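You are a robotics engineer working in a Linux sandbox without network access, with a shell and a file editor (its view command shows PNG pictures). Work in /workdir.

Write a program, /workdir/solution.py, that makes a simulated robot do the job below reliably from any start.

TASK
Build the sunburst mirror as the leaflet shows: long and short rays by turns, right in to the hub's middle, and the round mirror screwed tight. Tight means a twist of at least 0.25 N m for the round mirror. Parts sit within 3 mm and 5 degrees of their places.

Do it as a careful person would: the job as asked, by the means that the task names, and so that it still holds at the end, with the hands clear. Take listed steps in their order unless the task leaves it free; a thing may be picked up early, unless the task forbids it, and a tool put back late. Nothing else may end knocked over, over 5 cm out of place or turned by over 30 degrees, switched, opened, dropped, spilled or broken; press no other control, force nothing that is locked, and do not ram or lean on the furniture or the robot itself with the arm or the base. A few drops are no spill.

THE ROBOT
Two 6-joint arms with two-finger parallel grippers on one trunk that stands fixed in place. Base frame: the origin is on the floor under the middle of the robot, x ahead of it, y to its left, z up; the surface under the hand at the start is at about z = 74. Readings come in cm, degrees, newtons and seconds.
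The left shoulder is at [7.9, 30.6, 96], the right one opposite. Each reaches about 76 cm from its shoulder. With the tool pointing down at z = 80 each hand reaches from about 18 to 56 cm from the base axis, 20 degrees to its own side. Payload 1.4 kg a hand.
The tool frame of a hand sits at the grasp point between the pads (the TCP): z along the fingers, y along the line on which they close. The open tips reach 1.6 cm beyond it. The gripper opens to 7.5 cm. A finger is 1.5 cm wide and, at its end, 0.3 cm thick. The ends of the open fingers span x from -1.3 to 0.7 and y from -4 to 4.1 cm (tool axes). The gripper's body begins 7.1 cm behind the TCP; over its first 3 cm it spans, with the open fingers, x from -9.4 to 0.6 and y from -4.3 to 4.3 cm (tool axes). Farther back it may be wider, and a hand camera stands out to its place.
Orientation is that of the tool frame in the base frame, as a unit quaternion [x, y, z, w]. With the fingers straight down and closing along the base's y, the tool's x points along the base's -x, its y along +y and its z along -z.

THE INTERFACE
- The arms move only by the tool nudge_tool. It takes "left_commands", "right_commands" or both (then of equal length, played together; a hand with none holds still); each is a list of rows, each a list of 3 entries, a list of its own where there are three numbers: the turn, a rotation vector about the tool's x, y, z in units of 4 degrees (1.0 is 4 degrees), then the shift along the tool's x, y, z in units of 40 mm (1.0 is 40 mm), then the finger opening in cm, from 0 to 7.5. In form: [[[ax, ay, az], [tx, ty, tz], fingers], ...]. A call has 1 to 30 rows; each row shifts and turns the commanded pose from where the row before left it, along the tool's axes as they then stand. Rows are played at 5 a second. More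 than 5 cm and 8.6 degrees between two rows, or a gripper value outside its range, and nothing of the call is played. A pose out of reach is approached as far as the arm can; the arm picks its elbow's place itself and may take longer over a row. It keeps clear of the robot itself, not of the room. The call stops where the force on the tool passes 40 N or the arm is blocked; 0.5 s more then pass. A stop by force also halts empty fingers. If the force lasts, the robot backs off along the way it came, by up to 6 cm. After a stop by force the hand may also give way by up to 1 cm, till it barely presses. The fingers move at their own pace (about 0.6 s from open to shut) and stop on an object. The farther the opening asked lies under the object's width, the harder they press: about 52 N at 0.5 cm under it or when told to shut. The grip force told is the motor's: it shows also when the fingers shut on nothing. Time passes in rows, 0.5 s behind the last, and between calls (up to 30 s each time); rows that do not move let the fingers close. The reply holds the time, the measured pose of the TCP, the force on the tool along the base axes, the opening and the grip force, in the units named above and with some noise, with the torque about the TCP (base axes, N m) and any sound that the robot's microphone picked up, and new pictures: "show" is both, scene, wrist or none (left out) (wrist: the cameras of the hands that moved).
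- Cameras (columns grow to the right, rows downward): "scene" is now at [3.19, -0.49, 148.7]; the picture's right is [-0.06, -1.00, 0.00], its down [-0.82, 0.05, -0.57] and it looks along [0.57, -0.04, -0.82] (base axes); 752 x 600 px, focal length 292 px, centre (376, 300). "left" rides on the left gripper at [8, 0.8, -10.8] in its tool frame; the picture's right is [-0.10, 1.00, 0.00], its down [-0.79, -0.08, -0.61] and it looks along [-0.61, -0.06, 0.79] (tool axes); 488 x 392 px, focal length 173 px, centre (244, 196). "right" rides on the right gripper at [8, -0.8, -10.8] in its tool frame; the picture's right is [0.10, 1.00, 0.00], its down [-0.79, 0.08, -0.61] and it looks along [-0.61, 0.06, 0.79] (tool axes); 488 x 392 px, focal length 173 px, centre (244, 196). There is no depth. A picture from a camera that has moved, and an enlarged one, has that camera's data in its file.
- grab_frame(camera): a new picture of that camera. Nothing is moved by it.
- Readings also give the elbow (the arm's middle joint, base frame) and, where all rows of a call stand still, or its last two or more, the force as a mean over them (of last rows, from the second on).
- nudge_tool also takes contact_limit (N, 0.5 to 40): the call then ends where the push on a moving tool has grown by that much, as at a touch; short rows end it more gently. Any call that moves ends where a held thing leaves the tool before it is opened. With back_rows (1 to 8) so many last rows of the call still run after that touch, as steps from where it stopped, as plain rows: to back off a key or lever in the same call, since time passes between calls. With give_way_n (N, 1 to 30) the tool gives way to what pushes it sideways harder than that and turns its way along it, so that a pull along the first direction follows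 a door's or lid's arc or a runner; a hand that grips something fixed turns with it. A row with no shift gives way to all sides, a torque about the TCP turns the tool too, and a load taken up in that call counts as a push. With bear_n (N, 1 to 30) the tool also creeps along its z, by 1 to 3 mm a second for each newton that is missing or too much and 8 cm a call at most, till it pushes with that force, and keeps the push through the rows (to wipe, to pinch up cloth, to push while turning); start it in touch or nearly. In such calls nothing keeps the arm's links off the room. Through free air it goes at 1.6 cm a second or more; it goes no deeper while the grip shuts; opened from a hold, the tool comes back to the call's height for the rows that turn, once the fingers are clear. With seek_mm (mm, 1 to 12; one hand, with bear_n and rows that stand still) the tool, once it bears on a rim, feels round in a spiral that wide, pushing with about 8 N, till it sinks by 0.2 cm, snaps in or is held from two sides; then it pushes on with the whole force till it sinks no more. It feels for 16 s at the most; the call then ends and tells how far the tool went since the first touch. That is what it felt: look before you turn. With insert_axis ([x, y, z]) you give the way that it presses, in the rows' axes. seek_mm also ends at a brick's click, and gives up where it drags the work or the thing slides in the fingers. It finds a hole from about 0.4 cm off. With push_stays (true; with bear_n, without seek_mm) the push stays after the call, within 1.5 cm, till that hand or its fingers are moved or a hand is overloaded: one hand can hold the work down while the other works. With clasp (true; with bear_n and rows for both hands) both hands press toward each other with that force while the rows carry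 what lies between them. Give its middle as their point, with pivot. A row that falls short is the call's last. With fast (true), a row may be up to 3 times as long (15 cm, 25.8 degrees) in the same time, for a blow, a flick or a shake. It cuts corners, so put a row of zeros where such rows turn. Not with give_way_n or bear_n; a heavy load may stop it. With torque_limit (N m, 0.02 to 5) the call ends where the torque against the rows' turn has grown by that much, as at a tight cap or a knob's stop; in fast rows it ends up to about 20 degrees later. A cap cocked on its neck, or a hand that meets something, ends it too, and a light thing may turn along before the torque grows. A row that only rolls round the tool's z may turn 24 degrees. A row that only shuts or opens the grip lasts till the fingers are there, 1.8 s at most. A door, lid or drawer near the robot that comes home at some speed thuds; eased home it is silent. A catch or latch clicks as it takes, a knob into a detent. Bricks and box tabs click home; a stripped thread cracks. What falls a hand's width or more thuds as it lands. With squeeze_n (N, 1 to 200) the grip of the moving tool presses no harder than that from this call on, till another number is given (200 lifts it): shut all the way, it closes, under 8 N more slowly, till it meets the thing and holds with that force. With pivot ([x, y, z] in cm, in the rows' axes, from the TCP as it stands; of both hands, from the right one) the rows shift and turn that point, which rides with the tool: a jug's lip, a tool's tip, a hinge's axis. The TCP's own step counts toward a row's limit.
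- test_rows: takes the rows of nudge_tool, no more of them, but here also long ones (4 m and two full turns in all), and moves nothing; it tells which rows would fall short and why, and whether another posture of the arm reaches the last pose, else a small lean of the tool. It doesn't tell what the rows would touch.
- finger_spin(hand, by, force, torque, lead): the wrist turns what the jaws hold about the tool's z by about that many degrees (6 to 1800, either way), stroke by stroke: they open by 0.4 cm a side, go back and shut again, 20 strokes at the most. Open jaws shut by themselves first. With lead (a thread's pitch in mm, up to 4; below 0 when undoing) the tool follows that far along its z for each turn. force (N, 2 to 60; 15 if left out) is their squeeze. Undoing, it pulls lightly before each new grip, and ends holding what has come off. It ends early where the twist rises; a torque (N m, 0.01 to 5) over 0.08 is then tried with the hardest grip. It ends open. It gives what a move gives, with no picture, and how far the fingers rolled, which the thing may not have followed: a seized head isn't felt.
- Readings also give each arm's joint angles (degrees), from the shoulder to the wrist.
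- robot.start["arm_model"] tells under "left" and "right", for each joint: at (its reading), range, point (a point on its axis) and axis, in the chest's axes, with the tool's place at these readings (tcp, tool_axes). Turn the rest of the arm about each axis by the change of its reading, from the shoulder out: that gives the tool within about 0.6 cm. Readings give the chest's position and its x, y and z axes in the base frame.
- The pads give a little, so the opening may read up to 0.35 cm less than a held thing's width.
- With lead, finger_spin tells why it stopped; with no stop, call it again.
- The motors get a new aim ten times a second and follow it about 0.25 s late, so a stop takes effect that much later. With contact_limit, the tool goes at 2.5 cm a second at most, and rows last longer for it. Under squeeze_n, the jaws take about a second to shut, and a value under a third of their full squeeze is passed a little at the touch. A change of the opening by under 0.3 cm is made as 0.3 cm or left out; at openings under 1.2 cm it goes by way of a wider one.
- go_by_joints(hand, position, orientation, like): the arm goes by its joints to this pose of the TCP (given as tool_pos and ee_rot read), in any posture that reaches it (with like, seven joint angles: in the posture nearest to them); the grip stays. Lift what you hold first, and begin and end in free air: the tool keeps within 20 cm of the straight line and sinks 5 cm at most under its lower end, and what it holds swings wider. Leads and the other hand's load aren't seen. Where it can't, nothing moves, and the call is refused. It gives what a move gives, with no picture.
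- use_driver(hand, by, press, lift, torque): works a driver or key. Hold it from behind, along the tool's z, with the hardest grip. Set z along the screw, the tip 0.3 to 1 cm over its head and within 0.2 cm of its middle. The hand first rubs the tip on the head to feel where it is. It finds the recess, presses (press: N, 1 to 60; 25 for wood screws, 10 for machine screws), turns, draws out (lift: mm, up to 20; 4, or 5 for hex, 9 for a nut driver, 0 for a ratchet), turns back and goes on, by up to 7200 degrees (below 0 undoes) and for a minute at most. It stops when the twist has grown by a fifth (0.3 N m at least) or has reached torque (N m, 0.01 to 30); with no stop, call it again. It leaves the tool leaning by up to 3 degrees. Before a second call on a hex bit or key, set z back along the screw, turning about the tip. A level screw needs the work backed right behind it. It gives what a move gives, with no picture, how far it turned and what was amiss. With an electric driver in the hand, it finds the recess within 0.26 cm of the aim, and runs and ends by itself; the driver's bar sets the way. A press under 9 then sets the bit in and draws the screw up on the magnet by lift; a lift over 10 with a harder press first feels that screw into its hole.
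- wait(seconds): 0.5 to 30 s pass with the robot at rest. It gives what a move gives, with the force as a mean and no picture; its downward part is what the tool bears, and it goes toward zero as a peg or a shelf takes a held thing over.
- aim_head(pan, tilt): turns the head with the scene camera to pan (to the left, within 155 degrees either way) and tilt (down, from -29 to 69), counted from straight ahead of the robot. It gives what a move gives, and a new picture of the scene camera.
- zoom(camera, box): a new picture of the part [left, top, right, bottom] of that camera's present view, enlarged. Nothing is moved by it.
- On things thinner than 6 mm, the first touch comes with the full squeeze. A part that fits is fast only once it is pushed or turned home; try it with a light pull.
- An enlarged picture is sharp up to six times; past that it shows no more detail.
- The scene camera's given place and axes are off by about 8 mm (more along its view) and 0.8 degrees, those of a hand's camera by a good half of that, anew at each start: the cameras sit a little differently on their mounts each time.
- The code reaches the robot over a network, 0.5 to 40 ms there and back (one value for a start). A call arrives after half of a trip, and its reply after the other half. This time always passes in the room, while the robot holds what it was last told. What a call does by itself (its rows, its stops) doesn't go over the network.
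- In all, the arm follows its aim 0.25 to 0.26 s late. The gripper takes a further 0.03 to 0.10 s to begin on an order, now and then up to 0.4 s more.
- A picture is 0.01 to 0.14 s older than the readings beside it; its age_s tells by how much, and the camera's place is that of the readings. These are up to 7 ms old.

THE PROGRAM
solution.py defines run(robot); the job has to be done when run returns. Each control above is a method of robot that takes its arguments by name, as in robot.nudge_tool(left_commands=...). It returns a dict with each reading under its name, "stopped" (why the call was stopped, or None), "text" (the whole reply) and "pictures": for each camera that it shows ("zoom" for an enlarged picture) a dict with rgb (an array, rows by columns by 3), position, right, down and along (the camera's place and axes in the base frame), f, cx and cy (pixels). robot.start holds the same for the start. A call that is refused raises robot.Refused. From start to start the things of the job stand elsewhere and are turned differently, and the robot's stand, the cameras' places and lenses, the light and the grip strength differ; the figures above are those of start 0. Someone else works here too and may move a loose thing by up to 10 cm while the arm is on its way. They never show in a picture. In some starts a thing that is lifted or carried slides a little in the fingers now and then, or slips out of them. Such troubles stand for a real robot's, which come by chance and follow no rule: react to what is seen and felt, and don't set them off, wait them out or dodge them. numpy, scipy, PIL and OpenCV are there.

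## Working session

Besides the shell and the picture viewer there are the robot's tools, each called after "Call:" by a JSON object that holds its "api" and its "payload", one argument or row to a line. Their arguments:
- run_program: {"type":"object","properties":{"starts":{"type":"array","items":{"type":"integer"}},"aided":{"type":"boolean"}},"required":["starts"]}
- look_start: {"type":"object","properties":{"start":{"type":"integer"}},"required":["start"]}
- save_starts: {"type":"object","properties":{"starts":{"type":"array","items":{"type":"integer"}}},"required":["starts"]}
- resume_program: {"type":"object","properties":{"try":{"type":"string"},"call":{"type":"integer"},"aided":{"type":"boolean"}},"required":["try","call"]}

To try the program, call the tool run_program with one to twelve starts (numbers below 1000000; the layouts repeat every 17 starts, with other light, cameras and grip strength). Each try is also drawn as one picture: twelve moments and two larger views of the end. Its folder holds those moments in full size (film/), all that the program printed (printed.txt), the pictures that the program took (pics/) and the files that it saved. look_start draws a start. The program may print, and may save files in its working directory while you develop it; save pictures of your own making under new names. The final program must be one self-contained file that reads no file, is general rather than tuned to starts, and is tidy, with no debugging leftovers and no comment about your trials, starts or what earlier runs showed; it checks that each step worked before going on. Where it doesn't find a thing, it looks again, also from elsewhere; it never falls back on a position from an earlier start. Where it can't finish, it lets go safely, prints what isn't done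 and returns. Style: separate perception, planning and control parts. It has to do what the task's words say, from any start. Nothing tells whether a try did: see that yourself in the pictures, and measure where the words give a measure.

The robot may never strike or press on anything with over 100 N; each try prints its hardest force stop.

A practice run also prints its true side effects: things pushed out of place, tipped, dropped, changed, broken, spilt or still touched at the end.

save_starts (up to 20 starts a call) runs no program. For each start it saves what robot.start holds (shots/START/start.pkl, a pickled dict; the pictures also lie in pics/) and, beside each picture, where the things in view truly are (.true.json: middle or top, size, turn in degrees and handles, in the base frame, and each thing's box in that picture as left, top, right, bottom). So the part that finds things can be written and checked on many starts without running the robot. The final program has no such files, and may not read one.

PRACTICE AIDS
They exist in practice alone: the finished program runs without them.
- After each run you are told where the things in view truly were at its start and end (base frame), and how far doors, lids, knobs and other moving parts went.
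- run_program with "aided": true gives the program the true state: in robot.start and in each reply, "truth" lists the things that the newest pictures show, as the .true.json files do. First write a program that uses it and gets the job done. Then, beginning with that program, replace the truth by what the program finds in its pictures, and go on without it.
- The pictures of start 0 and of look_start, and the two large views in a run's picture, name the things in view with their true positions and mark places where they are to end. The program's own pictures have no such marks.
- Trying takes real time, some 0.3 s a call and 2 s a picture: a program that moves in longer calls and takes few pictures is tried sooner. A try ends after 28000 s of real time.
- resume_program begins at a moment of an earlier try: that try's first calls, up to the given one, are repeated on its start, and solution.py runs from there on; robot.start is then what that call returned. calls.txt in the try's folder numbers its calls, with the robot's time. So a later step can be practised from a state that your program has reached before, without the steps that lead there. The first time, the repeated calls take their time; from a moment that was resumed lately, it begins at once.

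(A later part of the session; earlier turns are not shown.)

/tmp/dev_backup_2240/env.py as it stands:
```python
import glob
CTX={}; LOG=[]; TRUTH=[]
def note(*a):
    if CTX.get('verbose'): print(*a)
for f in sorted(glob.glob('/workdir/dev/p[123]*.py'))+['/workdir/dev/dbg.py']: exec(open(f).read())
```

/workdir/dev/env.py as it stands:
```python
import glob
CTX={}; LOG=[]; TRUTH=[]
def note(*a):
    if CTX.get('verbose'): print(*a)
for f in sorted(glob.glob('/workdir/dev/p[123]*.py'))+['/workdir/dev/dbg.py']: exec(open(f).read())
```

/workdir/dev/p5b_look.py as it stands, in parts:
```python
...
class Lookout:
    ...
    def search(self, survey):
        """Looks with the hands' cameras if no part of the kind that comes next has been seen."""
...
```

View /workdir/runs/043_start31/film.png

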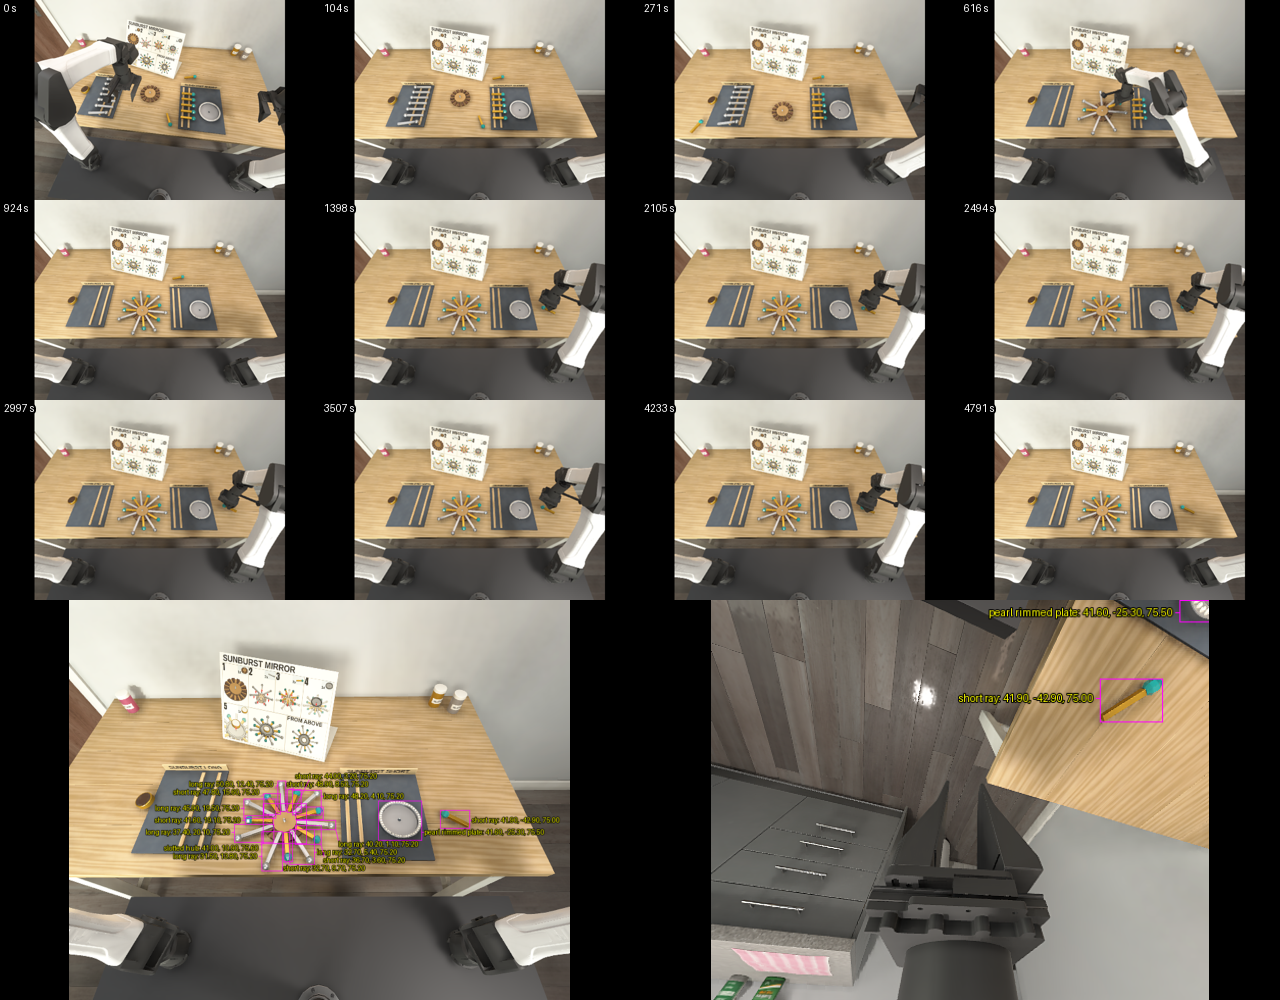

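```bash
cd /workdir/dev && sed -n '318,392p' ../runs/043_start31/notes.txt | grep -v ' seat ' | cut -c1-190; cat envs.py; sed -n '595,604p' ../runs/043_start31/calls.txt | cut -c1-220
```

```text
[451 734s v135] SLOT 7 short -171.78
[452 741s v135] short [43.56 -7.59 76.  ] ('right', True, 8.0, 0.0) 0.00 0.00 3.60 1.70
[453 741s v136]   see [ 0.29 -0.05 -0.03 -0.25 -0.3  -0.63] 0.88 64 pitch -0.3 true tilt 0 dz -0.00
[459 748s v136]   width 1.10 [ 0.03 -0.07 -0.05 -0.04 -0.18  0.13] 0.00 3.60 6.70
[462 754s v137]    held [ 0.26  0.04  0.11 -0.08 -2.86 -0.13] 0.92 40 hub [-0.39  0.14  0.03  0.19  0.07  0.13] 0.88 654
[463 757s v137]      off [ 0.61  0.14  2.12  0.39 -0.16  0.15] [0.97 0.57 0.74]
[470 763s v138]    held [ 0.04  0.    0.03 -0.11  0.05 -0.11] 0.93 41 hub [ 0.28 -0.31 -0.14 -0.   -0.12 -0.18] 0.83 281
[470 763s v138]      off [ 0.68 -0.39  1.26 -0.66 -0.59  0.12] [ 0.82 -0.22  0.74]
[479 771s v139]    held [ 0.01 -0.02  0.01  0.   -0.01  0.07] 0.94 40 hub [ 0.06 -0.05  0.   -0.05 -0.06 -0.2 ] 0.83 285
[479 771s v139]      off [ 0.47 -0.32  1.28  0.62 -0.43  0.38] [ 0.62 -0.15  0.74]
[488 779s v140]    held [ 0.01 -0.02  0.03 -0.05  0.11  0.05] 0.93 39 hub [ 0.02  0.03 -0.02 -0.1  -0.02 -0.04] 0.83 287
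[488 779s v140]      off [ 0.51 -0.29  1.33  1.16 -0.19  0.2 ] [ 0.66 -0.1   0.74]
[497 787s v141]    held [ 0.03 -0.04  0.04  0.    0.18  0.22] 0.90 39 hub [-0.15  0.06  0.06 -0.09 -0.1  -0.09] 0.81 285
[497 787s v141]      off [ 0.39 -0.31  1.25  1.2  -0.89  0.32] [ 0.53 -0.15  0.74]
[506 795s v142]    held [ 0.05 -0.04  0.05  0.02  0.02  0.23] 0.91 38 hub [ 0.06 -0.09  0.03  0.03 -0.07 -0.11] 0.81 276
[506 795s v142]      off [ 0.4  -0.3   1.25  1.63 -1.17  0.13] [ 0.54 -0.13  0.74]
[515 802s v143]    held [ 0.02 -0.03  0.11 -0.    0.84  0.18] 0.95 41 hub [ 0.04 -0.01  0.02  0.03 -0.03 -0.1 ] 0.80 276
[515 802s v143]      off [ 0.11 -0.27  1.36  3.54  0.14  0.  ] [ 0.28 -0.07  0.74]
[524 810s v144]    held [ 0.02 -0.01  0.14 -0.07  1.2  -0.02] 0.93 39 hub [-0.04  0.01  0.02  0.01 -0.06 -0.04] 0.80 286
[524 810s v144]      off [ 0.11 -0.19  1.35  3.31 -1.24 -0.33] [0.28 0.01 0.74]
[533 818s v145]    held [ 0.03 -0.03  0.32 -0.01  2.45  0.17] 0.88 36 hub [-0.02 -0.04  0.   -0.    0.04 -0.04] 0.79 284
[533 818s v145]      off [ 0.11 -0.31  1.38  3.26 -1.23  0.11] [ 0.29 -0.1   0.74]
[542 827s v146]    held [-0.11 -0.05  0.29  0.11  5.87  0.1 ] 0.91 39 hub [ 0.    0.01 -0.   -0.    0.02 -0.03] 0.80 287
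[542 827s v146]      off [ 0.01 -0.31  1.28  3.39  2.   -0.11] [ 0.16 -0.13  0.74]
[551 835s v147]    held [-0.15 -0.06  0.29  0.2   5.76  0.32] 0.90 38 hub [-0.02  0.04  0.04 -0.07 -0.04  0.08] 0.84 302
[551 835s v147]      off [ 0.29 -0.07  0.89  2.56 -1.59  0.06] [ 0.34 -0.02  0.74]
[553 837s v148]    held [-0.02 -0.05  0.38  0.07  5.42  0.36] 0.94 39 hub [-0.09 -0.11 -0.05 -0.11 -0.02 -0.04] 0.84 295
[553 837s v148]      in [ 0.49 -0.02  0.21  2.79 -2.56  0.11]
[555 842s v148]      end [ 0.31  0.15  0.24  0.43 -1.77  0.25]
[561 854s v149]    check [ 0.29  0.24 -0.28  0.33  0.36  1.17] 0.77 771
[561 854s v149] TRUE hub [41.0, 10.9, 75.6] 34.00 gaps 163:0.03 86:0.02 60:-0.00 35:0.07 -95:-0.07 9:0.01 -171:0.20 -146:0.06 -120:0.27 -43:0.00 -69:0.06 111:-0.02
[561 854s v149] SLOT 13 short -17.00
[563 863s v149] short [39.34 -7.59 76.  ] ('left', False, 15.0, 0.0) 7.00 0.00 3.60 1.90
[564 863s v150]   see [-0.03  0.   -0.11 -0.21 -0.31 -0.94] 0.91 74 pitch -0.3 true tilt 0 dz -0.08
[572 872s v150]   width 1.10 [ 0.11  0.04  0.06  0.58  0.17 -0.15] 7.00 3.60 6.90
[575 878s v151]    held [ 0.08 -0.07 -0.05 -0.03 -0.36  0.18] 0.98 36 hub [-0.09  0.17  0.05  0.17  0.44 -0.04] 0.85 362
[575 878s v151]      off [0.42 0.11 2.41 0.23 0.01 0.15] [-0.3   0.24  0.74]
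[581 884s v152]    held [ 0.02 -0.01 -0.03  0.03 -0.22  0.17] 0.98 37 hub [-0.07 -0.12  0.07 -0.12  0.23 -0.4 ] 0.86 327
[581 884s v152]      off [ 0.63  0.14  0.88  0.64 -0.32  0.48] [0.57 0.15 0.74]
[584 886s v153]    held [ 0.03 -0.01 -0.04  0.01 -0.24  0.05] 0.98 36 hub [-0.03 -0.02  0.02 -0.09  0.17 -0.08] 0.85 327
[584 886s v153]      off [ 0.64  0.02  0.98  0.32 -0.5   0.21] [0.53 0.04 0.74]
[586 887s v154]    held [-0.06  0.01  0.08  0.21  0.35  0.1 ] 0.90 33 hub [ 0.    0.08 -0.11 -0.02  0.1   0.14] 0.86 307
[586 887s v154]      in [ 0.12 -0.    0.17  0.54  1.38  0.2 ]
[587 889s v154]      end [ 0.16  0.02  0.08 -0.07 -0.87  0.  ]
[593 900s v155]    check [ 0.19 -0.1  -0.27  0.39  0.29  0.43] 0.78 852
[593 900s v155] TRUE hub [41.0, 10.9, 75.6] 34.00 gaps 163:0.03 86:0.02 60:-0.00 35:0.07 -95:-0.07 -17:0.06 9:0.01 -172:0.19 -146:0.06 -120:0.27 -43:0.00 -69:0.06 111:-0.02
[595 908s v155] short [67.14 -9.29 74.56] ('right', False, 8.0, 0.0) 28.00 0.00 2.60 12.77
[596 908s v156]   see [ 0.39  0.35 -0.27  0.73 -1.18 -3.05] 0.88 93 pitch -6.0 true tilt 5 dz -0.22
[601 915s v156] STOP right stopped in row 2 (right hand): the force on the tool passed its limit at 40 N (the readings are from after the stop); the commanded pose is now the measured one [3
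[601 915s v156] TROUBLE stopped in row 2 (right hand): the force on the tool passed its limit at 40 N (the readings are from after the stop); the commanded pose is now the measured one 
[603 924s v156] checkpoint 603
[607 924s v160]   disc plate [ 41.   -25.25] 0.96218526 0.88 1.24
[608 924s v161]   hub [40.52 11.34 73.46  0.62  0.24  8.76] 0.84 1122
[608 924s v161]     stacked plate [ 0.04 -0.01  1.81 -0.05 -0.6   0.  ] 0.21 54
[608 924s v161]   disc plate [ 41.   -25.25] 0.96218526 0.88 1.24
[608 924s v161]   scores short [0.89]
[608 924s v161]   disc mirror [48.25 58.5 ] 0.49445814 0.90 7.69
[608 924s v161]   disc mirror [47.5 54. ] 0.1674669 0.16 1.11
[608 924s v161]   disc plate [ 41.   -25.25] 0.96218526 0.88 1.24
[608 924s v161]   scores short [0.89]
[608 924s v161]   disc mirror [48.25 58.5 ] 0.49445814 0.90 7.68
[608 924s v161]   disc mirror [47.5 54. ] 0.1674669 0.16 1.11
[608 924s v161] SURVEY 13 [] {'long': 0, 'short': 1, 'plate': 1, 'mirror': 1} amiss []
[608 924s v161] TRUE hub [41.0, 10.9, 75.6] 34.00 gaps 163:0.03 86:0.02 60:-0.00 35:0.07 -95:-0.07 -17:0.06 9:0.01 -172:0.19 -146:0.06 -120:0.27 -43:0.00 -69:0.06 111:-0.02
[608 924s v161] spot [40.24 11.26 74.  ] 1.75 53.61 [40. 11. 74.] 1.5 53.26 True
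[610 936s v161] short [67.57 -9.62 74.61] ('right', True, 15.0, 0.0) 28.00 0.00 3.60 14.61
[611 936s v162]   see [-0.32 -0.14 -0.05  0.3   0.46  0.2 ] 0.80 81 pitch -5.6 true tilt 5 dz -0.05
[623 948s v162]   width 1.08 [ 0.35 -0.47 -0.38  1.45 -0.   -0.14] 28.00 3.60 19.29
[624 950s v162]   lay short [ 38.57 -46.47  74.56   2.55  -4.42  59.96] 10.13
[632 974s v162] short [ 38.57 -46.47  74.56] ('right', False, 0.0, 0.0) 0.00 0.00 3.60 0.00
[633 974s v163]   see [ 0.09  0.25  0.02 -1.31  1.1  -1.03] 0.90 73 pitch -3.8 true tilt 5 dz -0.12
[639 980s v163]   width 1.10 [ 0.15 -0.07 -0.04 -0.08 -0.06  0.31] 0.00 3.60 5.00
[640 982s v163]   lay short [ 38.57 -46.47  74.56   2.55  -4.42  59.96] 4.87
import glob,sys,os
os.chdir('/tmp')
exec(open('/workdir/solution.py').read()); exec(open('/workdir/dev/dbg.py').read())
def note(*a):
    if CTX.get('verbose'): print(*a)
def cp(name): return pickle.loads(zlib.decompress(open(f'/workdir/runs/{name}.pkl','rb').read()))
595 908.5 s nudge_tool
596 908.5 s zoom
597 910.1 s nudge_tool
598 911.9 s nudge_tool
599 912.9 s nudge_tool
600 913.8 s nudge_tool
601 914.8 s nudge_tool
602 921.4 s nudge_tool
603 923.7 s nudge_tool
604 923.8 s grab_frame
```

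```bash
cd /workdir/dev && cat p4_ctl.py
```

```text
# ---------------------------------------------------------------------------
# Control: the arms and the cameras
# ---------------------------------------------------------------------------

FRICTION = {"drag": ([0.27, 0.8, 0.8, 0.5, 0.6, 0.6], [0.27, 1.5, 0.8, 0.5, 0.6, 0.6]),
            "stick": ([0.5, 1.3, 1.1, 0.65, 0.65, 0.7], [0.55, 2.25, 1.05, 0.5, 0.6, 0.7]),
            "gain": ([0.55, 0.75, 0.5, 0.38, 0.35, 0.33], [0.45, 0.45, 0.5, 0.42, 0.35, 0.33])}
STIFFNESS = np.radians([80.0, 80.0, 80.0, 10.0, 10.0, 10.0])
TAP_SCATTER = np.array([0.07, 0.16, 0.2, 0.09, 0.06, 0.05])
JOINT_SETS = [np.array([code >> j & 1 for j in range(6)], bool) for code in range(1, 64)]
SHOULDER = np.eye(6)[1]
COARSE = np.array([0.12, 0.12, 0.12, 1.2, 1.2, 1.2])
REST_SCATTER = np.array([0.12, 0.25, 0.35, 0.25, 0.25, 0.2])
DRIFT_CENTRE = shift(35.0, 0.0, 85.0)
DRIFT_SPREAD = np.diag([1.0, 1.0, 1.0, 4.0, 4.0, 4.0])


class Blocked(Exception):
    """A move was stopped or can't be made."""


class Link:
    """Passes calls on to the robot and keeps the newest readings."""

    def __init__(self, robot):
        self.robot = robot
        self.reply = robot.start
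        self.lenses = robot.start["pictures"]
        self.calls = 0  #dbg

    def call(self, name, **arguments):
        try:
            reply = getattr(self.robot, name)(**arguments)
        except self.robot.Refused as refusal:
            raise Blocked(str(refusal)) from refusal
        self.calls += 1  #dbg
        if "left_tool_pos" in reply:
            self.reply = reply
        return reply

    def box_round(self, camera, pose, points):
        """The part of the camera's view, at this pose, that shows the points."""
        whole = View(self.lenses[camera], pose)
        pixels = np.clip(whole.project(points), 0.0, whole.size)
        size = whole.size * np.clip((np.ptp(pixels, axis=0) / whole.size).max(), 1.0 / 6.0, 1.0)
        corner = np.clip((pixels.min(0) + pixels.max(0) - size) / 2, 0.0, whole.size - size)
        return np.r_[corner, corner + size].tolist()

    def picture(self, camera, box=None):
        reply = self.call("zoom", camera=camera, box=box) if box else self.call("grab_frame", camera=camera)
        TRUTH[:] = reply.get("truth") or []  #dbg
        return reply["pictures"]["zoom" if box else camera]


class Head:
    """The head's camera, which keeps one direction."""

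    def __init__(self, link, calibration):
        self.link, self.calibration = link, calibration

    def aim(self):
        picture = self.link.call("aim_head", pan=0.0, tilt=58.0)["pictures"]["scene"]
        self.calibration.told["scene"] = camera_pose(picture)

    def look(self, points=None):
        """A new picture, enlarged round the points."""
        pose = self.calibration.camera("scene")
        picture = self.link.picture("scene", None if points is None else self.link.box_round("scene", pose, points))
        keep_view(None, View(picture, pose), picture)  #dbg
        return View(picture, pose)


def friction(name, joints):
    """A figure of each joint's friction, which changes from the folded to the stretched arm."""
    folded, stretched = np.array(FRICTION[name])
    return folded + (stretched - folded) * np.clip(to_polar(joints)[1] / 25.0 - 1.0, 0.0, 1.0)


def choose_taps(error, slope):
    """The joint steps that best take away the error, allowing for how each joint scatters."""
    best, steps = error @ error, np.zeros(6)
    for chosen in JOINT_SETS:
        part = slope[:, chosen]
        effect = (part ** 2).sum(0)
        move = -np.linalg.solve(part.T @ part + np.diag(0.03 * effect), part.T @ error)
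        left = error + part @ move
        cost = left @ left + 0.4 * effect @ (TAP_SCATTER[chosen] ** 2 + (0.15 * move) ** 2)
        if cost < best:
            best, steps = cost, np.zeros(6)
            steps[chosen] = move
    return steps


class Arm:
    """One arm. Its joints stick, so moves lead them and short taps settle them.

    joints and aim are in the terms of the readings; poses are true ones. Rows only
    add to the robot's aim, so it may drift from the one kept here: doubt tells how far.
    """

    def __init__(self, link, side, calibration):
        self.link, self.side, self.calibration = link, side, calibration
        self.opening, self.shortfalls = 7.5, 0
        self.resume()

    def resume(self):
        """Takes up control where the robot has set the aim by itself."""
        self.joints = read_joints(self.side, self.link.reply)
        self.aim = self.joints.copy()
        self.doubt = 0.3 ** 2 * DRIFT_SPREAD

    @property
    def pose(self):
        return self.calibration.tool(self.side, self.joints)

    @property
    def width(self):
        return self.link.reply[self.side + "_width"]

    @property
    def torque(self):
        """The torque on the hand about the upright."""
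        return self.link.reply[self.side + "_wrist_torque"][2]

    def solve(self, pose):
        return self.calibration.joints(self.side, pose)

    def reaches(self, pose, room=0.0):
        return joint_room(self.solve(pose)) >= room

    def next_rows(self, ahead):
        """Rows for one call of nudge_tool; the aims that they lead through are taken off the list."""
        rows = []
        while ahead and len(rows) < 30:
            step = twist(inverse(tool_pose(self.side, self.aim)) @ tool_pose(self.side, ahead[0]))
            if norm(step[:3]) > 4.9 or norm(step[3:]) > 8.4:
                ahead.insert(0, (self.aim + ahead[0]) / 2)
            else:
                self.aim = ahead.pop(0)
                rows.append([(step[3:] / 4.0).tolist(), (step[:3] / 4.0).tolist(), float(self.opening)])
        return rows

    def play(self, aims, **options):
        ahead = list(aims)
        while ahead:
            reply = self.link.call("nudge_tool", **{self.side + "_commands": self.next_rows(ahead)}, **options)
            self.joints = read_joints(self.side, reply)
            self.doubt = self.doubt + 0.012 ** 2 * DRIFT_SPREAD
            self.shortfalls = self.shortfalls + 1 if "out of reach" in reply["text"] else 0
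            if reply["stopped"] or self.shortfalls:
                miss = np.abs(self.aim - self.joints).max()
                note("STOP", self.side, reply["stopped"], reply[self.side + "_force"], self.joints, self.aim - self.joints, [l for l in reply["text"].splitlines() if "reach" in l])  #dbg
                self.resume()
                if reply["stopped"] or miss > 6.0 or self.shortfalls > 5:
                    raise Blocked(reply["stopped"] or "out of reach")

    def lead_for(self, joints, press):
        """How far the aim must lead the joints for the tool to press down with so many newtons."""
        if not press:
            return 0.0
        rise = slopes(lambda q: place_of(self.calibration.tool(self.side, q)), joints)[1][2]
        return -press * np.degrees(rise / 100.0) / STIFFNESS

    def follow(self, path, press=0.0):
        """Goes through these joints, leading each by its friction; gives the length of each one's last run."""
        start = self.joints  #dbg
        mark, run, aims = self.joints, np.zeros(6), []
        for joints in path:
            step = np.where(np.abs(joints - mark) > 0.1, joints - mark, 0.0)
            mark, run = mark + step, np.where(step * run < 0, 0.0, run) + step
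            aims.append(joints + np.sign(run) * friction("drag", joints) + self.lead_for(joints, press))
        self.play(aims + aims[-1:])
        LOG.append(dict(tag="follow", side=self.side, q0=start, goal=path[-1], q=self.joints, run=run, press=press))  #dbg
        return run

    def drifted(self, drift):
        """The aim after a small shift and turn in the base frame."""
        return arm_joints(self.side, DRIFT_CENTRE @ from_twist(drift) @ inverse(DRIFT_CENTRE) @ tool_pose(self.side, self.aim))

    def roam(self, path):
        """Follows a path through free air and corrects the aim by where the joints come to rest."""
        run = self.follow(path)
        slid = np.abs(run) > 1.0
        surprise = self.joints + slid * np.sign(run) * friction("drag", self.joints) - self.aim
        scatter = np.diag(np.where(slid, REST_SCATTER, 0.75 * friction("stick", self.joints)) ** 2)
        slope = slopes(self.drifted, np.zeros(6))[1]
        if surprise @ np.linalg.solve(slope @ self.doubt @ slope.T + scatter, surprise) > 25.0:
            self.doubt = self.doubt + 0.1 ** 2 * DRIFT_SPREAD
        gain = self.doubt @ slope.T @ np.linalg.inv(slope @ self.doubt @ slope.T + scatter)
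        LOG.append(dict(tag="roam", side=self.side, q=self.joints, run=run, surprise=surprise, fix=gain @ surprise, call=self.link.calls))  #dbg
        self.aim, self.doubt = self.drifted(gain @ surprise), self.doubt - gain @ slope @ self.doubt

    def glide(self, pose, pace=1.5, pivot=(0.0, 0.0, 0.0)):
        offsets = self.calibration.offsets(self.side)
        path = straight_path(self.side, self.joints + offsets, self.solve(pose) + offsets, pace, pivot)
        self.follow([joints - offsets for joints in path])

    def arc(self, point):
        """How a point of the tool moves for each degree of the shoulder alone."""
        return carry(self.calibration.tool(self.side, self.joints + SHOULDER), point) - carry(self.pose, point)

    def dip(self, depth, point):
        """Lowers a point of the tool by the shoulder alone: the stuck joints keep it on its arc."""
        goal, lead = self.joints[1] + depth / -self.arc(point)[2], friction("stick", self.joints)[1] - 0.15
        for _ in range(3):
            start = self.joints
            self.play([start + SHOULDER * (lead + share * (goal - start[1])) for share in (0.1, 0.4, 0.7, 1.0, 1.0)])
            LOG.append(dict(tag="dip", side=self.side, q0=start, goal=goal, q=self.joints, lead=lead))  #dbg
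            if goal - self.joints[1] < 0.25:
                break
            lead += min(goal - self.joints[1], 0.5)

    def settle(self, pose, local, tolerance=COARSE, taps=8):
        """Taps the joints till the frame that rides on the tool at local has the pose."""
        goal = inverse(pose)
        extra, joint = np.zeros((2, 6)), np.arange(6)

        def miss(joints):
            return twist(goal @ self.calibration.tool(self.side, joints) @ local) / tolerance

        for _ in range(taps):
            error, slope = slopes(miss, self.joints)
            steps = np.clip(choose_taps(error, slope), -0.7, 0.7)
            if np.abs(error).max() < 1.0 or not steps.any():
                break
            way, start = np.sign(steps), self.joints
            stick, gain = friction("stick", start), friction("gain", start)
            lead = way * (stick + extra[(way > 0) * 1, joint]) + steps / gain
            self.play([start + lead, start + steps])
            short = way * (steps - (self.joints - start))
            LOG.append(dict(tag="tap", side=self.side, q0=start, steps=steps, q=self.joints, lead=lead, n=_))  #dbg
            extra[(way > 0) * 1, joint] += np.clip(0.6 * short / gain, -0.4, 0.5)
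        LOG.append(dict(tag="settle", n=_, err=miss(self.joints) * tolerance, tol=tolerance))  #dbg

    def grip(self, opening, **options):
        """Eases the joints, then opens or shuts the fingers."""
        self.play([self.joints])
        self.opening = opening
        self.play([self.aim], **options)

    def look(self, points=None, box=None):
        """A new picture of the hand's camera, enlarged round the points, with the hand masked."""
        if points is not None:
            box = self.link.box_round(self.side, self.calibration.camera(self.side, self.joints), points)
        picture = self.link.picture(self.side, box)
        self.joints = read_joints(self.side, self.link.reply)
        view = View(picture, self.calibration.camera(self.side, self.joints))
        view.mask = hand_mask(view, self.pose, self.width)
        keep_view(self, view, picture)  #dbg
        return view
```

```bash
cd /workdir/dev && cat v.py | head -20; python v.py 043_start31 1.0 137 138 143 146; cat p2c_bench.py
```

```text
import sys
exec(open('/workdir/dev/env.py').read())
show([rv_(sys.argv[1],int(n)).rgb for n in sys.argv[3:]],3 if len(sys.argv)<10 else 4,s=float(sys.argv[2]))
# ---------------------------------------------------------------------------
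# Perception: what lies where on the table
# ---------------------------------------------------------------------------

CELL = 0.25
GRID_CORNER = np.array([8.0, -70.0])
GRID_SHAPE = (336, 560)
COUNTS = {"long": SLOTS // 2, "short": SLOTS // 2, "plate": 1, "mirror": 1}
NAMES = {"long": "long ray", "short": "short ray", "plate": "pearl plate", "mirror": "round mirror"}


def cell_of(points):
    """Column and row of the table's grid; rows run along x and columns along y."""
    return ((np.asarray(points)[..., :2] - GRID_CORNER) / CELL)[..., ::-1]


def place_at(column, row, height):
    return np.array([*(GRID_CORNER + np.array([row, column]) * CELL), height])


def lookup(grid, points):
    cells = np.clip(np.round(cell_of(points)).astype(int), 0, np.array(GRID_SHAPE[::-1]) - 1)
    return grid[cells[..., 1], cells[..., 0]]


def paint(grid, centre, radius, value):
    cv2.circle(grid, np.round(4 * cell_of(centre)).astype(int).tolist(), round(4 * radius / CELL), float(value), -1, shift=2)


def grown(grid, margin):
    """The grid with its high values spread by the margin, or its low ones if that is negative."""
    size = 2 * round(abs(margin) / CELL) + 1
    disc = cv2.getStructuringElement(cv2.MORPH_ELLIPSE, (size, size))
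    return cv2.dilate(grid, disc) if margin > 0 else cv2.erode(grid, disc)


def lying(kind, middle, yaw, floor):
    """The pose in which a ray with this middle and yaw comes to rest on the floor."""
    model = RAYS[kind]
    blunt, along = middle - heading(yaw) * model.length / 2, model.bulk[:, 0]
    least = lookup(floor, blunt + np.outer(along, heading(yaw))) + model.bulk[:, 4]
    pitches = np.arange(-0.3, 0.3, 0.005)
    heights = (least - np.outer(pitches, along)).max(1)
    best = np.argmin(heights + pitches * model.balance[0])
    return shift(*blunt[:2], heights[best]) @ turn(z=yaw) @ turn(y=-math.degrees(pitches[best]))


def resting(model, middle, floor):
    """The pose in which a round part with this middle comes to rest on the floor."""
    spread = np.concatenate([ring(share * model.radius, 0.0, 16) for share in (0.2, 0.4, 0.6, 0.8, 0.95)])
    pitches = np.concatenate([ring(size, 0.0, 24) for size in np.arange(0.0, 0.3, 0.02)])
    heights = (lookup(floor, middle + spread) - pitches @ spread.T).max(1)
    x, y, _ = np.degrees(pitches[heights.argmin()])
    return shift(*middle[:2], heights.min()) @ turn(y, -x)


class Part:
    """A part of the job. exact: a close look gave its pose. tried: the styles in which it was sought."""

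    def __init__(self, kind, pose):
        self.kind, self.pose = kind, pose
        self.exact, self.tried = False, []

    @property
    def model(self):
        return MODELS[self.kind]

    @property
    def core(self):
        return carry(self.pose, self.model.bulk[:, :3])

    def overlaps(self, other):
        """Whether the other part is of this kind and takes up much the same room."""
        gaps = np.linalg.norm(self.core[:, None, :2] - other.core[:, :2], axis=2)
        return other.kind == self.kind and (gaps.min(1) < 0.9).mean() > 0.4

    def recall(self, earlier):
        """Takes over what was learnt about this part if it still lies as before."""
        for other in earlier:
            if other.kind == self.kind and np.abs(other.core - self.core)[:, :2].max() < 1.2:
                self.tried = other.tried
                if other.exact:
                    self.pose, self.exact = other.pose, True


class Relief:
    """The heights of the ground and of the parts on it."""

    def __init__(self, ground, parts, margin=0.0):
        discs = [(*place[:2], place[2] + rise, radius) for part in parts
                 for place, (radius, rise) in zip(part.core, part.model.bulk[:, 3:])]
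        heights = np.zeros_like(ground)
        for disc in sorted(discs, key=lambda disc: disc[2]):
            paint(heights, disc[:2], disc[3], disc[2])
        self.heights = grown(np.maximum(heights, ground), margin)

    def clearance(self, points):
        return float((points[:, 2] - lookup(self.heights, points)).min())

    def overlap(self, points):
        """About how many of the points lie in something."""
        return float(np.clip((lookup(self.heights, points) - points[:, 2]) / 0.5, 0.0, 1.0).sum())


class Bench:
    """What is known of the table: its ground, the hub with what sits on it, and the loose parts."""

    def __init__(self):
        self.table = np.zeros(GRID_SHAPE, bool)
        self.floor = np.full(GRID_SHAPE, TABLE, np.float32)
        self.ground = self.floor.copy()
        self.hub = None
        self.filled = {}
        self.stacked = []
        self.loose = []
        self.tight = False

    def built(self):
        """The hub and all that sits on it."""
        seated = [Part(kind, self.hub.pose @ slot_pose(slot)) for slot, kind in self.filled.items()]
        return [self.hub] + seated + self.stacked if self.hub else []

    def move_hub(self, pose):
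        for part in self.stacked:
            part.pose = shift(*place_of(pose) - place_of(self.hub.pose)) @ part.pose
        self.hub.pose = pose

    def parts(self):
        return self.built() + self.loose

    def loose_of(self, kind):
        return [part for part in self.loose if part.kind == kind]

    def lacking(self, kind):
        """How many parts of this kind have yet to go on the hub."""
        return COUNTS[kind] - sum(part.kind == kind for part in self.built())

    def next_kind(self):
        return next((kind for kind in COUNTS if self.lacking(kind) > 0), None)

    def slot_choices(self, kind):
        """The sets of free slots that this kind of ray may fill: long and short go by turns."""
        starts = {(slot + (other != kind)) % 2 for slot, other in self.filled.items()} or {0, 1}
        return [[slot for slot in range(start, SLOTS, 2) if slot not in self.filled] for start in sorted(starts)]
```

View /tmp/a.png

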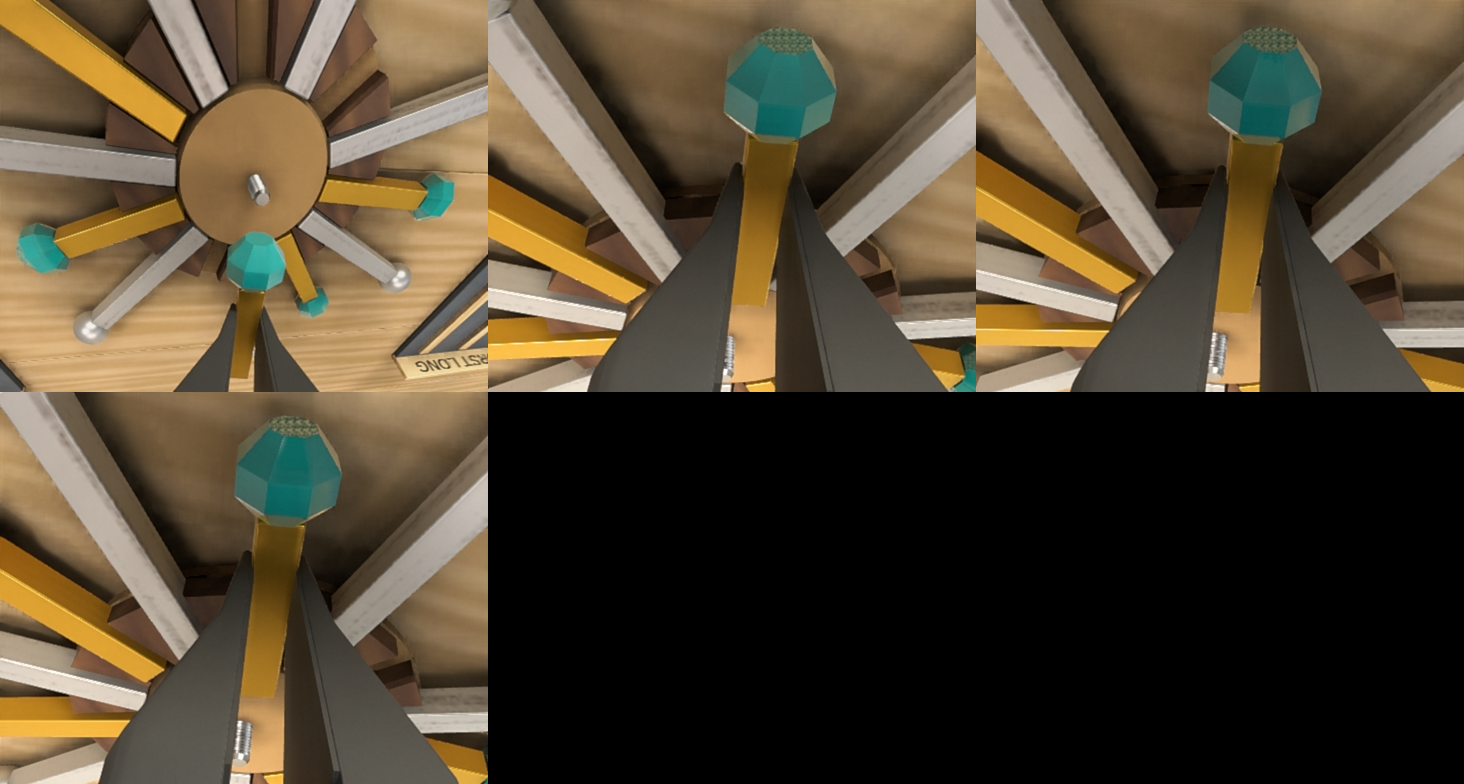

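```bash
cd /workdir/dev && sed -n '1,60p' p2_fit.py | cut -c1-170; python - <<'EOF'
import pickle,numpy as np
np.set_printoptions(precision=2,suppress=True,linewidth=200)
L=pickle.load(open('/workdir/runs/043_start31/log.pkl','rb'))
i=[k for k,e in enumerate(L) if e['tag']=='roam' and e['call']<=463][-1]
for e in L[i:i+32]:
    if e['tag']=='tap': print('tap',e['n'],e['steps'],e['q']-e['q0'],e['lead'])
    elif e['tag']=='settle': print('settle',e['err'])
    else: print(e['tag'],e['q'], e.get('goal'))
EOF
```

```text
# ---------------------------------------------------------------------------
# Perception: pictures and edge models
# ---------------------------------------------------------------------------

TABLE = 74.0
SLOTS = 14
SLOT_STEP = 360.0 / SLOTS
SLOT_FLOOR, TOOTH_TOP, SLOT_HALF = 0.6, 1.44, 0.64
BOSS_RADIUS, BOSS_TOP, HUB_RADIUS, STUD_TOP = 3.8, 1.66, 6.8, 3.3
BAR_HALF, BALL = 0.6, 1.2
PLATE_SEAT, PLATE_FLOOR = 1.8, 0.2
RAY_LENGTH = {"long": 12.2, "short": 8.8}
RAY_LOOKS = {"long": (0.021, 1.205, 0.03), "short": (0.013, 1.18, 0.05)}

ANY, DARK, BRIGHT = 0, 1, -1


class View:
    """A picture and the pose of the camera that took it."""

    def __init__(self, picture, pose):
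        self.rgb = picture["rgb"]
        self.pose = pose
        self.f = picture["f"]
        self.centre = np.array([picture["cx"], picture["cy"]])
        self.size = np.array(self.rgb.shape[1::-1])
        self.eye = place_of(pose)
        self.smooth = cv2.GaussianBlur(self.rgb.astype(np.float32), (0, 0), 0.7)
        self.mask = np.zeros(self.rgb.shape[:2], np.uint8)

    def project(self, points):
        local = (np.asarray(points, float) - self.eye) @ self.pose[:3, :3]
        return self.centre + self.f * local[..., :2] / np.maximum(local[..., 2:], 0.5)

    def sight(self, pixels):
        flat = (np.asarray(pixels, float) - self.centre) / self.f
        return unit(np.concatenate([flat, np.ones_like(flat[..., :1])], -1) @ self.pose[:3, :3].T)

    def on_level(self, pixels, height):
        sight = self.sight(pixels)
        return self.eye + sight * (height - self.eye[2]) / sight[..., 2:]

    def shows(self, pixels, margin=2.0):
        """Which pixels lie in the picture and aren't masked."""
        whole = np.clip(pixels, 0, self.size - 1).astype(int)
        return np.all((pixels > margin) & (pixels < self.size - margin), -1) & (self.mask[whole[..., 1], whole[..., 0]] == 0)

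    def colours(self, pixels):
        """Smoothed colours at a grid (rows, columns, 2) of pixel positions."""
        grid = (pixels - 0.5).astype(np.float32)
        return cv2.remap(self.smooth, grid, None, cv2.INTER_LINEAR, borderMode=cv2.BORDER_REPLICATE)


def edge_table(points, along, outward, shade, weight=1.0, slack=0.012):
    """One row for each edge point: place, direction, outward side, shade inside, weight, slack."""
    ones = np.ones((len(points), 1))
    return np.hstack([points] + [column * ones for column in (along, outward, shade, weight, slack)])


def circle_edges(radius, height, count, shade, weight=1.0):
roam [56.19 54.01 68.8  47.71 -6.2  44.6 ] None
follow [55.97 55.36 68.87 47.21 -6.   44.63] [56.18 55.25 68.85 46.05 -6.09 44.76]
tap 0 [ 0.    0.    0.   -0.7   0.54  0.  ] [-0.08 -0.09 -0.05 -0.26  0.49 -0.07] [ 0.    0.    0.   -2.19  2.14  0.  ]
tap 1 [ 0.    0.    0.   -0.7   0.26  0.  ] [-0.   -0.04  0.05 -0.44  0.12  0.04] [ 0.    0.    0.   -2.69  1.42  0.  ]
tap 2 [ 0.    0.    0.   -0.47  0.12 -0.02] [-0.   -0.02  0.06 -0.82  0.09 -0.01] [ 0.    0.    0.   -2.5   1.26 -0.77]
tap 3 [ 0.    0.    0.    0.25  0.   -0.07] [ 0.    0.01  0.    0.38 -0.04 -0.1 ] [ 0.    0.    0.    1.11  0.   -0.93]
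tap 4 [ 0.    0.    0.   -0.14  0.    0.07] [-0.04  0.09 -0.07 -0.17  0.04 -0.01] [ 0.    0.    0.   -1.31  0.    0.9 ]
settle [-0.06  0.    0.05 -0.55 -0.52  0.05]
tap 0 [ 0.    0.28  0.    0.   -0.7   0.  ] [-0.02  0.01  0.01  0.   -0.32  0.02] [ 0.    2.79  0.    0.   -2.6   0.  ]
tap 1 [ 0.    0.28  0.   -0.09 -0.7  -0.06] [ 0.06  0.02 -0.09  0.06 -0.28  0.01] [ 0.    3.15  0.   -0.73 -3.1  -0.9 ]
tap 2 [ 0.    0.29  0.    0.   -0.54  0.  ] [ 0.   -0.   -0.01  0.02 -0.02  0.  ] [ 0.    3.5   0.    0.   -3.14  0.  ]
tap 3 [ 0.    0.29  0.    0.   -0.51  0.  ] [ 0.02  0.01  0.   -0.01 -0.17  0.01] [ 0.    3.87  0.    0.   -3.57  0.  ]
tap 4 [ 0.    0.28  0.    0.   -0.41  0.  ] [ 0.02  0.1  -0.16  0.12 -0.11 -0.  ] [ 0.    4.21  0.    0.   -3.78  0.  ]
tap 5 [ 0.    0.27  0.    0.   -0.4   0.03] [ 0.08  0.14 -0.21  0.13 -0.31 -0.02] [ 0.    4.41  0.    0.   -4.24  0.79]
tap 6 [ 0.    0.26  0.    0.   -0.38  0.08] [ 0.07  0.33 -0.7   0.67 -0.17  0.03] [ 0.    4.57  0.    0.   -4.34  1.02]
tap 7 [-0.16  0.26  0.    0.    0.    0.  ] [-0.16  0.32 -0.71  0.66  0.36  0.01] [-0.9   4.48  0.    0.    0.    0.  ]
settle [ 0.03 -0.16  0.26  0.56 -0.32  0.01]
tap 0 [ 0.    0.32  0.    0.   -0.62  0.3 ] [ 0.01 -0.02  0.01 -0.01 -0.07  0.17] [ 0.    2.9   0.    0.   -2.38  1.61]
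tap 1 [ 0.    0.33  0.    0.   -0.58  0.15] [ 0.    0.02 -0.   -0.01 -0.1   0.21] [ 0.    3.35  0.    0.   -2.75  1.37]
tap 2 [ 0.    0.31  0.    0.   -0.5   0.  ] [ 0.07  0.18 -0.31  0.24 -0.04 -0.02] [ 0.    3.7   0.    0.   -3.03  0.  ]
tap 3 [-0.26  0.28  0.    0.    0.   -0.17] [-0.24  0.    0.    0.03  0.43 -0.2 ] [-1.12  3.81  0.    0.    0.   -1.23]
tap 4 [ 0.    0.26  0.    0.   -0.46  0.04] [ 0.02  0.   -0.08  0.1   0.01  0.01] [ 0.    4.14  0.    0.   -3.41  0.95]
tap 5 [ 0.    0.29  0.    0.   -0.49  0.06] [ 0.05  0.09 -0.2   0.18 -0.04  0.01] [ 0.    4.54  0.    0.   -3.99  1.06]
tap 6 [ 0.    0.31  0.    0.   -0.6   0.07] [ 0.09  0.17 -0.4   0.39 -0.28  0.06] [ 0.    4.83  0.    0.   -4.82  1.19]
tap 7 [ 0.    0.34  0.    0.   -0.56  0.09] [ 0.22  0.04 -0.02  0.03 -0.53  0.12] [ 0.    5.07  0.    0.   -5.22  1.28]
settle [ 0.06 -0.23  0.26  1.31 -0.28  0.18]
tap 0 [-0.18  0.31  0.    0.    0.    0.1 ] [-0.12 -0.   -0.   -0.    0.29  0.06] [-0.94  2.89  0.    0.    0.    1.  ]
tap 1 [ 0.    0.33  0.    0.   -0.44  0.07] [-0.01  0.01  0.   -0.01 -0.02  0.06] [ 0.    3.33  0.    0.   -1.85  0.99]
tap 2 [ 0.    0.32  0.    0.   -0.39  0.  ] [ 0.01 -0.01 -0.    0.01  0.02 -0.06] [ 0.    3.72  0.    0.   -2.21  0.  ]
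tap 3 [ 0.    0.33  0.    0.   -0.44  0.07] [-0.    0.01  0.   -0.01 -0.01  0.06] [ 0.    4.16  0.    0.   -2.85  1.  ]
tap 4 [ 0.    0.32  0.    0.   -0.42  0.  ] [ 0.02  0.04 -0.09  0.11 -0.07 -0.06] [ 0.    4.56  0.    0.   -3.31  0.  ]
tap 5 [ 0.    0.31  0.    0.   -0.38  0.09] [ 0.11  0.01 -0.07  0.06 -0.24  0.05] [ 0.    4.91  0.    0.   -3.68  1.07]
```

```bash
cd /workdir/dev && cat > t70.py <<'EOF'
import glob,re,collections,numpy as np
H=collections.Counter(); bad=[]
for f in sorted(glob.glob('/workdir/runs/03[789]_*/notes.txt')+glob.glob('/workdir/runs/04[0-9]_*/notes.txt')):
    cur=None
    for l in open(f):
        if ' SLOT ' in l:
            cur=dict(f=f.split('/')[-2],l=l.strip(),off=[],style=None,end=None)
        elif cur is not None:
            if cur['style'] is None and "('" in l: cur['style']=re.search(r"\('.*\)",l).group(0)
            if '      off ' in l: cur['off'].append([float(x) for x in re.search(r'off \[(.*?)\]',l).group(1).split()])
            if '      end ' in l or 'TROUBLE' in l:
                cur['end']=l.split('] ',1)[1].strip()[:60]; H['True' in (cur['style'] or ''),len(cur['off'])]+=1
                if len(cur['off'])>5 or 'TROUBLE' in l: bad.append(cur)
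                cur=None
print(sorted(H.items()))
for c in bad: print(c['f'],c['l'][:45],c['style'],c['end'],' '.join('%.1f/%.2f/%.2f'%tuple(o[:3]) for o in c['off'][1:7]))
EOF
python t70.py | cut -c1-260
```

```text
[((False, 0), 8), ((False, 1), 3), ((False, 2), 155), ((False, 3), 98), ((False, 4), 13), ((False, 5), 7), ((False, 6), 5), ((False, 7), 4), ((False, 8), 1), ((False, 11), 1), ((False, 12), 1), ((True, 0), 7), ((True, 1), 2), ((True, 2), 63), ((True, 3), 63), 
037_start14 [308 524s v104] SLOT 4 long 112.62 ('left', True, 0.0) end [ 0.06  0.08  0.25  0.32 -0.67  0.14] 0.1/-0.21/1.14 0.1/-0.22/0.99 0.2/-0.19/1.15 0.2/-0.19/1.04 0.2/-0.21/1.07 0.3/-0.21/1.15
037_start14 [390 622s v118] SLOT 6 long 164.45 ('left', True, 0.0) TROUBLE the hub or the held ray isn't seen 
037_start14 [443 707s v136] SLOT 3 short 88.06 ('left', False, -10.0) TROUBLE the fingers missed a short ray 
037_start14 [698 1083s v185] SLOT 5 short 139.84 ('right', True, -10.0) TROUBLE a short ray doesn't stay where it is seen 
037_start14 [711 1100s v193] SLOT 5 short 140.05 ('right', False, 15.0) TROUBLE a short ray doesn't stay where it is seen 
037_start14 [723 1119s v201] SLOT 5 short 140.05 ('right', False, 21.0) TROUBLE a short ray doesn't stay where it is seen 
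037_start14 [735 1138s v209] SLOT 5 short 140.05 ('right', True, 0.0) TROUBLE a short ray doesn't stay where it is seen 
037_start14 [747 1155s v217] SLOT 5 short 140.05 ('right', False, 26.0) TROUBLE a short ray doesn't stay where it is seen 
037_start14 [759 1176s v225] SLOT 5 short 140.05 ('right', True, -20.0) TROUBLE the hub or the held ray isn't seen 0.6/-0.13/1.14 0.5/-0.22/0.88 0.6/-0.47/1.77 0.4/-0.44/1.03 0.5/-0.74/2.63
037_start4 [436 731s v141] SLOT 10 short -99.60 ('right', True, 15.0) TROUBLE a ray won't go into its slot 0.1/0.07/1.35 0.2/0.15/1.36 0.1/0.22/1.38 0.0/0.25/1.37 0.0/0.29/1.37 0.0/0.30/1.39
037_start4 [621 966s v172] SLOT 12 short -48.01 ('right', False, 0.0) TROUBLE a short ray can't be taken as planned 
037_start6 [543 857s v171] SLOT 8 short -166.26 ('right', True, 0.0) TROUBLE a ray won't go into its slot 0.5/-0.37/1.24 0.3/-0.12/1.18 0.3/-0.13/1.11 0.4/-0.18/1.16 0.3/-0.18/1.13 0.3/-0.21/1.14
037_start6 [726 1116s v211] SLOT 8 short -166.50 ('right', True, 8.0) TROUBLE a ray won't go into its slot -0.0/-0.20/1.20 0.0/-0.23/1.22 0.0/-0.26/1.22 0.0/-0.27/1.20 0.0/-0.28/1.19 0.2/-0.31/1.25
037_start7 [336 581s v107] SLOT 13 long -17.19 ('right', False, 21.0) end [ 0.18  0.11  0.38  0.26 -0.92 -0.15] 0.6/0.01/0.96 0.5/0.01/1.01 0.6/0.01/1.03 0.6/0.01/0.98 0.6/0.02/1.01 0.6/0.00/0.94
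037_start7 [462 740s v133] SLOT 0 short 8.10 ('right', False, 0.0) TROUBLE a ray has slid too far in the fingers 0.5/0.04/1.58
037_start7 [604 926s v163] SLOT 6 short 162.44 ('right', True, 0.0) TROUBLE a ray won't go into its slot 0.6/0.02/1.17 0.5/0.01/1.14 0.5/-0.04/1.16 0.5/-0.02/1.14 0.5/-0.02/1.14 0.3/-0.01/0.95
037_start7 [815 1172s v197] SLOT 2 short 56.50 ('right', False, 8.0) TROUBLE stopped in row 2 (right hand): the force on the tool 
038_start10 [276 441s v84] SLOT 12 short -47.26 ('right', False, 0.0) TROUBLE a ray won't go into its slot 0.4/0.10/1.06 0.4/-0.29/0.52 0.5/0.04/0.88 0.5/-0.12/0.50 0.4/-0.12/0.50 0.3/-0.11/0.49
038_start8 [465 775s v135] SLOT 8 short -164.08 ('right', True, 0.0) end [ 0.31  0.07  0.19  0.24 -1.59  0.16] 0.2/-0.17/1.01 0.4/-0.15/1.06 0.4/-0.15/0.99 0.5/-0.17/1.07 0.4/-0.19/0.99 0.4/-0.17/1.02
039_start11 [110 220s v58] SLOT 9 long -118.80 ('left', False, 0.0) end [-0.08  0.1   0.16 -0.17 -0.13 -0.21] 0.7/0.05/1.12 0.5/0.22/1.04 0.4/0.25/1.03 0.8/0.02/0.84 0.6/0.15/0.97
039_start15 [230 373s v72] SLOT 7 long -178.78 ('left', True, -10.0) TROUBLE a long ray can't be taken as planned 
040_start0 [320 569s v110] SLOT 0 short -9.37 ('right', False, 8.0) TROUBLE a short ray isn't where it was seen 
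040_start5 [253 458s v87] SLOT 4 long 105.76 ('left', True, 0.0) TROUBLE a long ray isn't where it was seen 
041_start19 [200 390s v76] SLOT 7 long -175.68 ('left', True, 0.0) TROUBLE the fingers missed a long ray 
041_start19 [269 502s v94] SLOT 11 long -73.56 ('left', False, 15.0) TROUBLE out of reach 
041_start28 [399 670s v124] SLOT 2 short 60.93 ('left', False, 21.0) end [-0.15 -0.1   0.09 -0.15 -0.28  0.14] 0.7/-0.12/0.79 0.5/-0.16/0.94 0.2/0.00/0.53 0.7/-0.07/0.64 0.5/-0.14/1.06
041_start30 [254 464s v99] SLOT 11 long -84.59 ('left', False, 21.0) end [-0.17  0.07  0.21  0.31 -0.02 -0.05] 0.7/-0.06/0.99 0.5/0.28/1.23 0.9/0.34/1.25 1.0/0.25/1.55 1.1/0.72/2.16 0.5/0.17/1.15
041_start30 [380 626s v124] SLOT 2 short 43.84 ('left', False, 15.0) end [ 0.13 -0.19  0.   -0.24 -0.08  0.2 ] 0.8/-0.11/1.13 0.7/0.22/0.71 0.6/-0.56/1.38 1.0/-0.73/1.70 0.5/-0.13/0.99
041_start30 [503 802s v145] SLOT 10 short -109.40 ('right', True, 21.0) TROUBLE the hub or the held ray isn't seen 
041_start30 [651 1014s v171] SLOT 4 short 95.41 ('right', False, 26.0) TROUBLE a ray won't go into its slot 1.2/-0.29/1.67 1.2/-0.85/2.04 0.3/-0.14/1.14 0.7/-0.40/1.22 1.4/-0.81/2.05 0.4/-0.21/0.87
041_start30 [780 1151s v190] SLOT 4 short 95.66 ('right', False, 31.0) end [ 0.25 -0.05  0.45 -0.79 -0.89  0.42] 0.5/0.03/0.90 0.5/-0.04/0.94 0.4/0.15/0.82 0.4/0.05/1.03 0.7/0.08/0.82 0.5/0.03/1.11
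041_start32 [371 627s v105] SLOT 8 short -156.52 ('right', True, 0.0) TROUBLE stopped in row 11 (right hand): the held thing left  
043_start21 [420 717s v139] SLOT 10 short -99.15 ('right', True, 21.0, 0.0) TROUBLE a ray won't go into its slot 0.6/0.10/1.38 0.2/0.24/1.34 -0.0/0.24/1.28 0.3/0.19/1.37 0.2/0.25/1.38 -0.1/0.30/1.29
043_start23 [506 844s v145] SLOT 4 short 92.97 ('right', False, 26.0, 0.0) end [ 0.05  0.14 -0.12  0.39 -0.86  0.28] 0.7/0.07/1.12 0.9/-0.20/1.16 0.6/0.02/0.98 1.1/-0.48/1.49 0.4/0.12/1.03
043_start31 [451 734s v135] SLOT 7 short -171.78 ('right', True, 8.0, 0.0) end [ 0.31  0.15  0.24  0.43 -1.77  0.25] 0.7/-0.39/1.26 0.5/-0.32/1.28 0.5/-0.29/1.33 0.4/-0.31/1.25 0.4/-0.30/1.25 0.1/-0.27/1.36
043_start47 [144 272s v55] SLOT 3 long 66.48 ('left', False, 0.0, 0.0) TROUBLE a ray has come down beside its slot 0.4/-0.20/0.98
043_start47 [202 364s v69] SLOT 3 long 65.31 ('left', False, 8.0, 0.0) TROUBLE a ray has come down beside its slot 0.7/-0.25/0.71 0.3/-0.05/1.69 0.8/-0.32/0.89 0.2/-0.03/1.72
043_start47 [253 423s v81] SLOT 3 long 64.73 ('left', False, -10.0, 0.0) end [-0.02 -0.02 -0.21  0.54 -0.1   0.19] 0.5/-0.42/0.88 0.5/-0.31/1.25 0.6/-0.41/1.60 0.6/-0.41/1.30 0.8/-0.32/1.22 0.7/-0.09/0.96
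043_start47 [464 701s v123] SLOT 6 short 143.40 ('right', False, 0.0, 0.0) end [-0.06 -0.06  0.05  0.04 -0.19  0.03] 0.7/-0.15/0.95 0.6/-0.18/0.83 0.5/-0.33/0.83 0.3/-0.45/1.24 0.7/-0.96/2.36 0.3/0.04/0.63
043_start47 [588 879s v143] SLOT 12 short -61.82 ('right', False, 0.0, 0.0) end [-0.15 -0.    0.07  0.15 -0.15 -0.38] 0.5/0.13/0.88 0.4/0.16/0.83 0.4/0.01/0.52 0.5/0.21/1.07 0.5/0.05/0.97
043_start49 [356 576s v100] SLOT 8 short -153.85 ('right', True, 0.0, 0.0) TROUBLE the hub or the held ray isn't seen 
```

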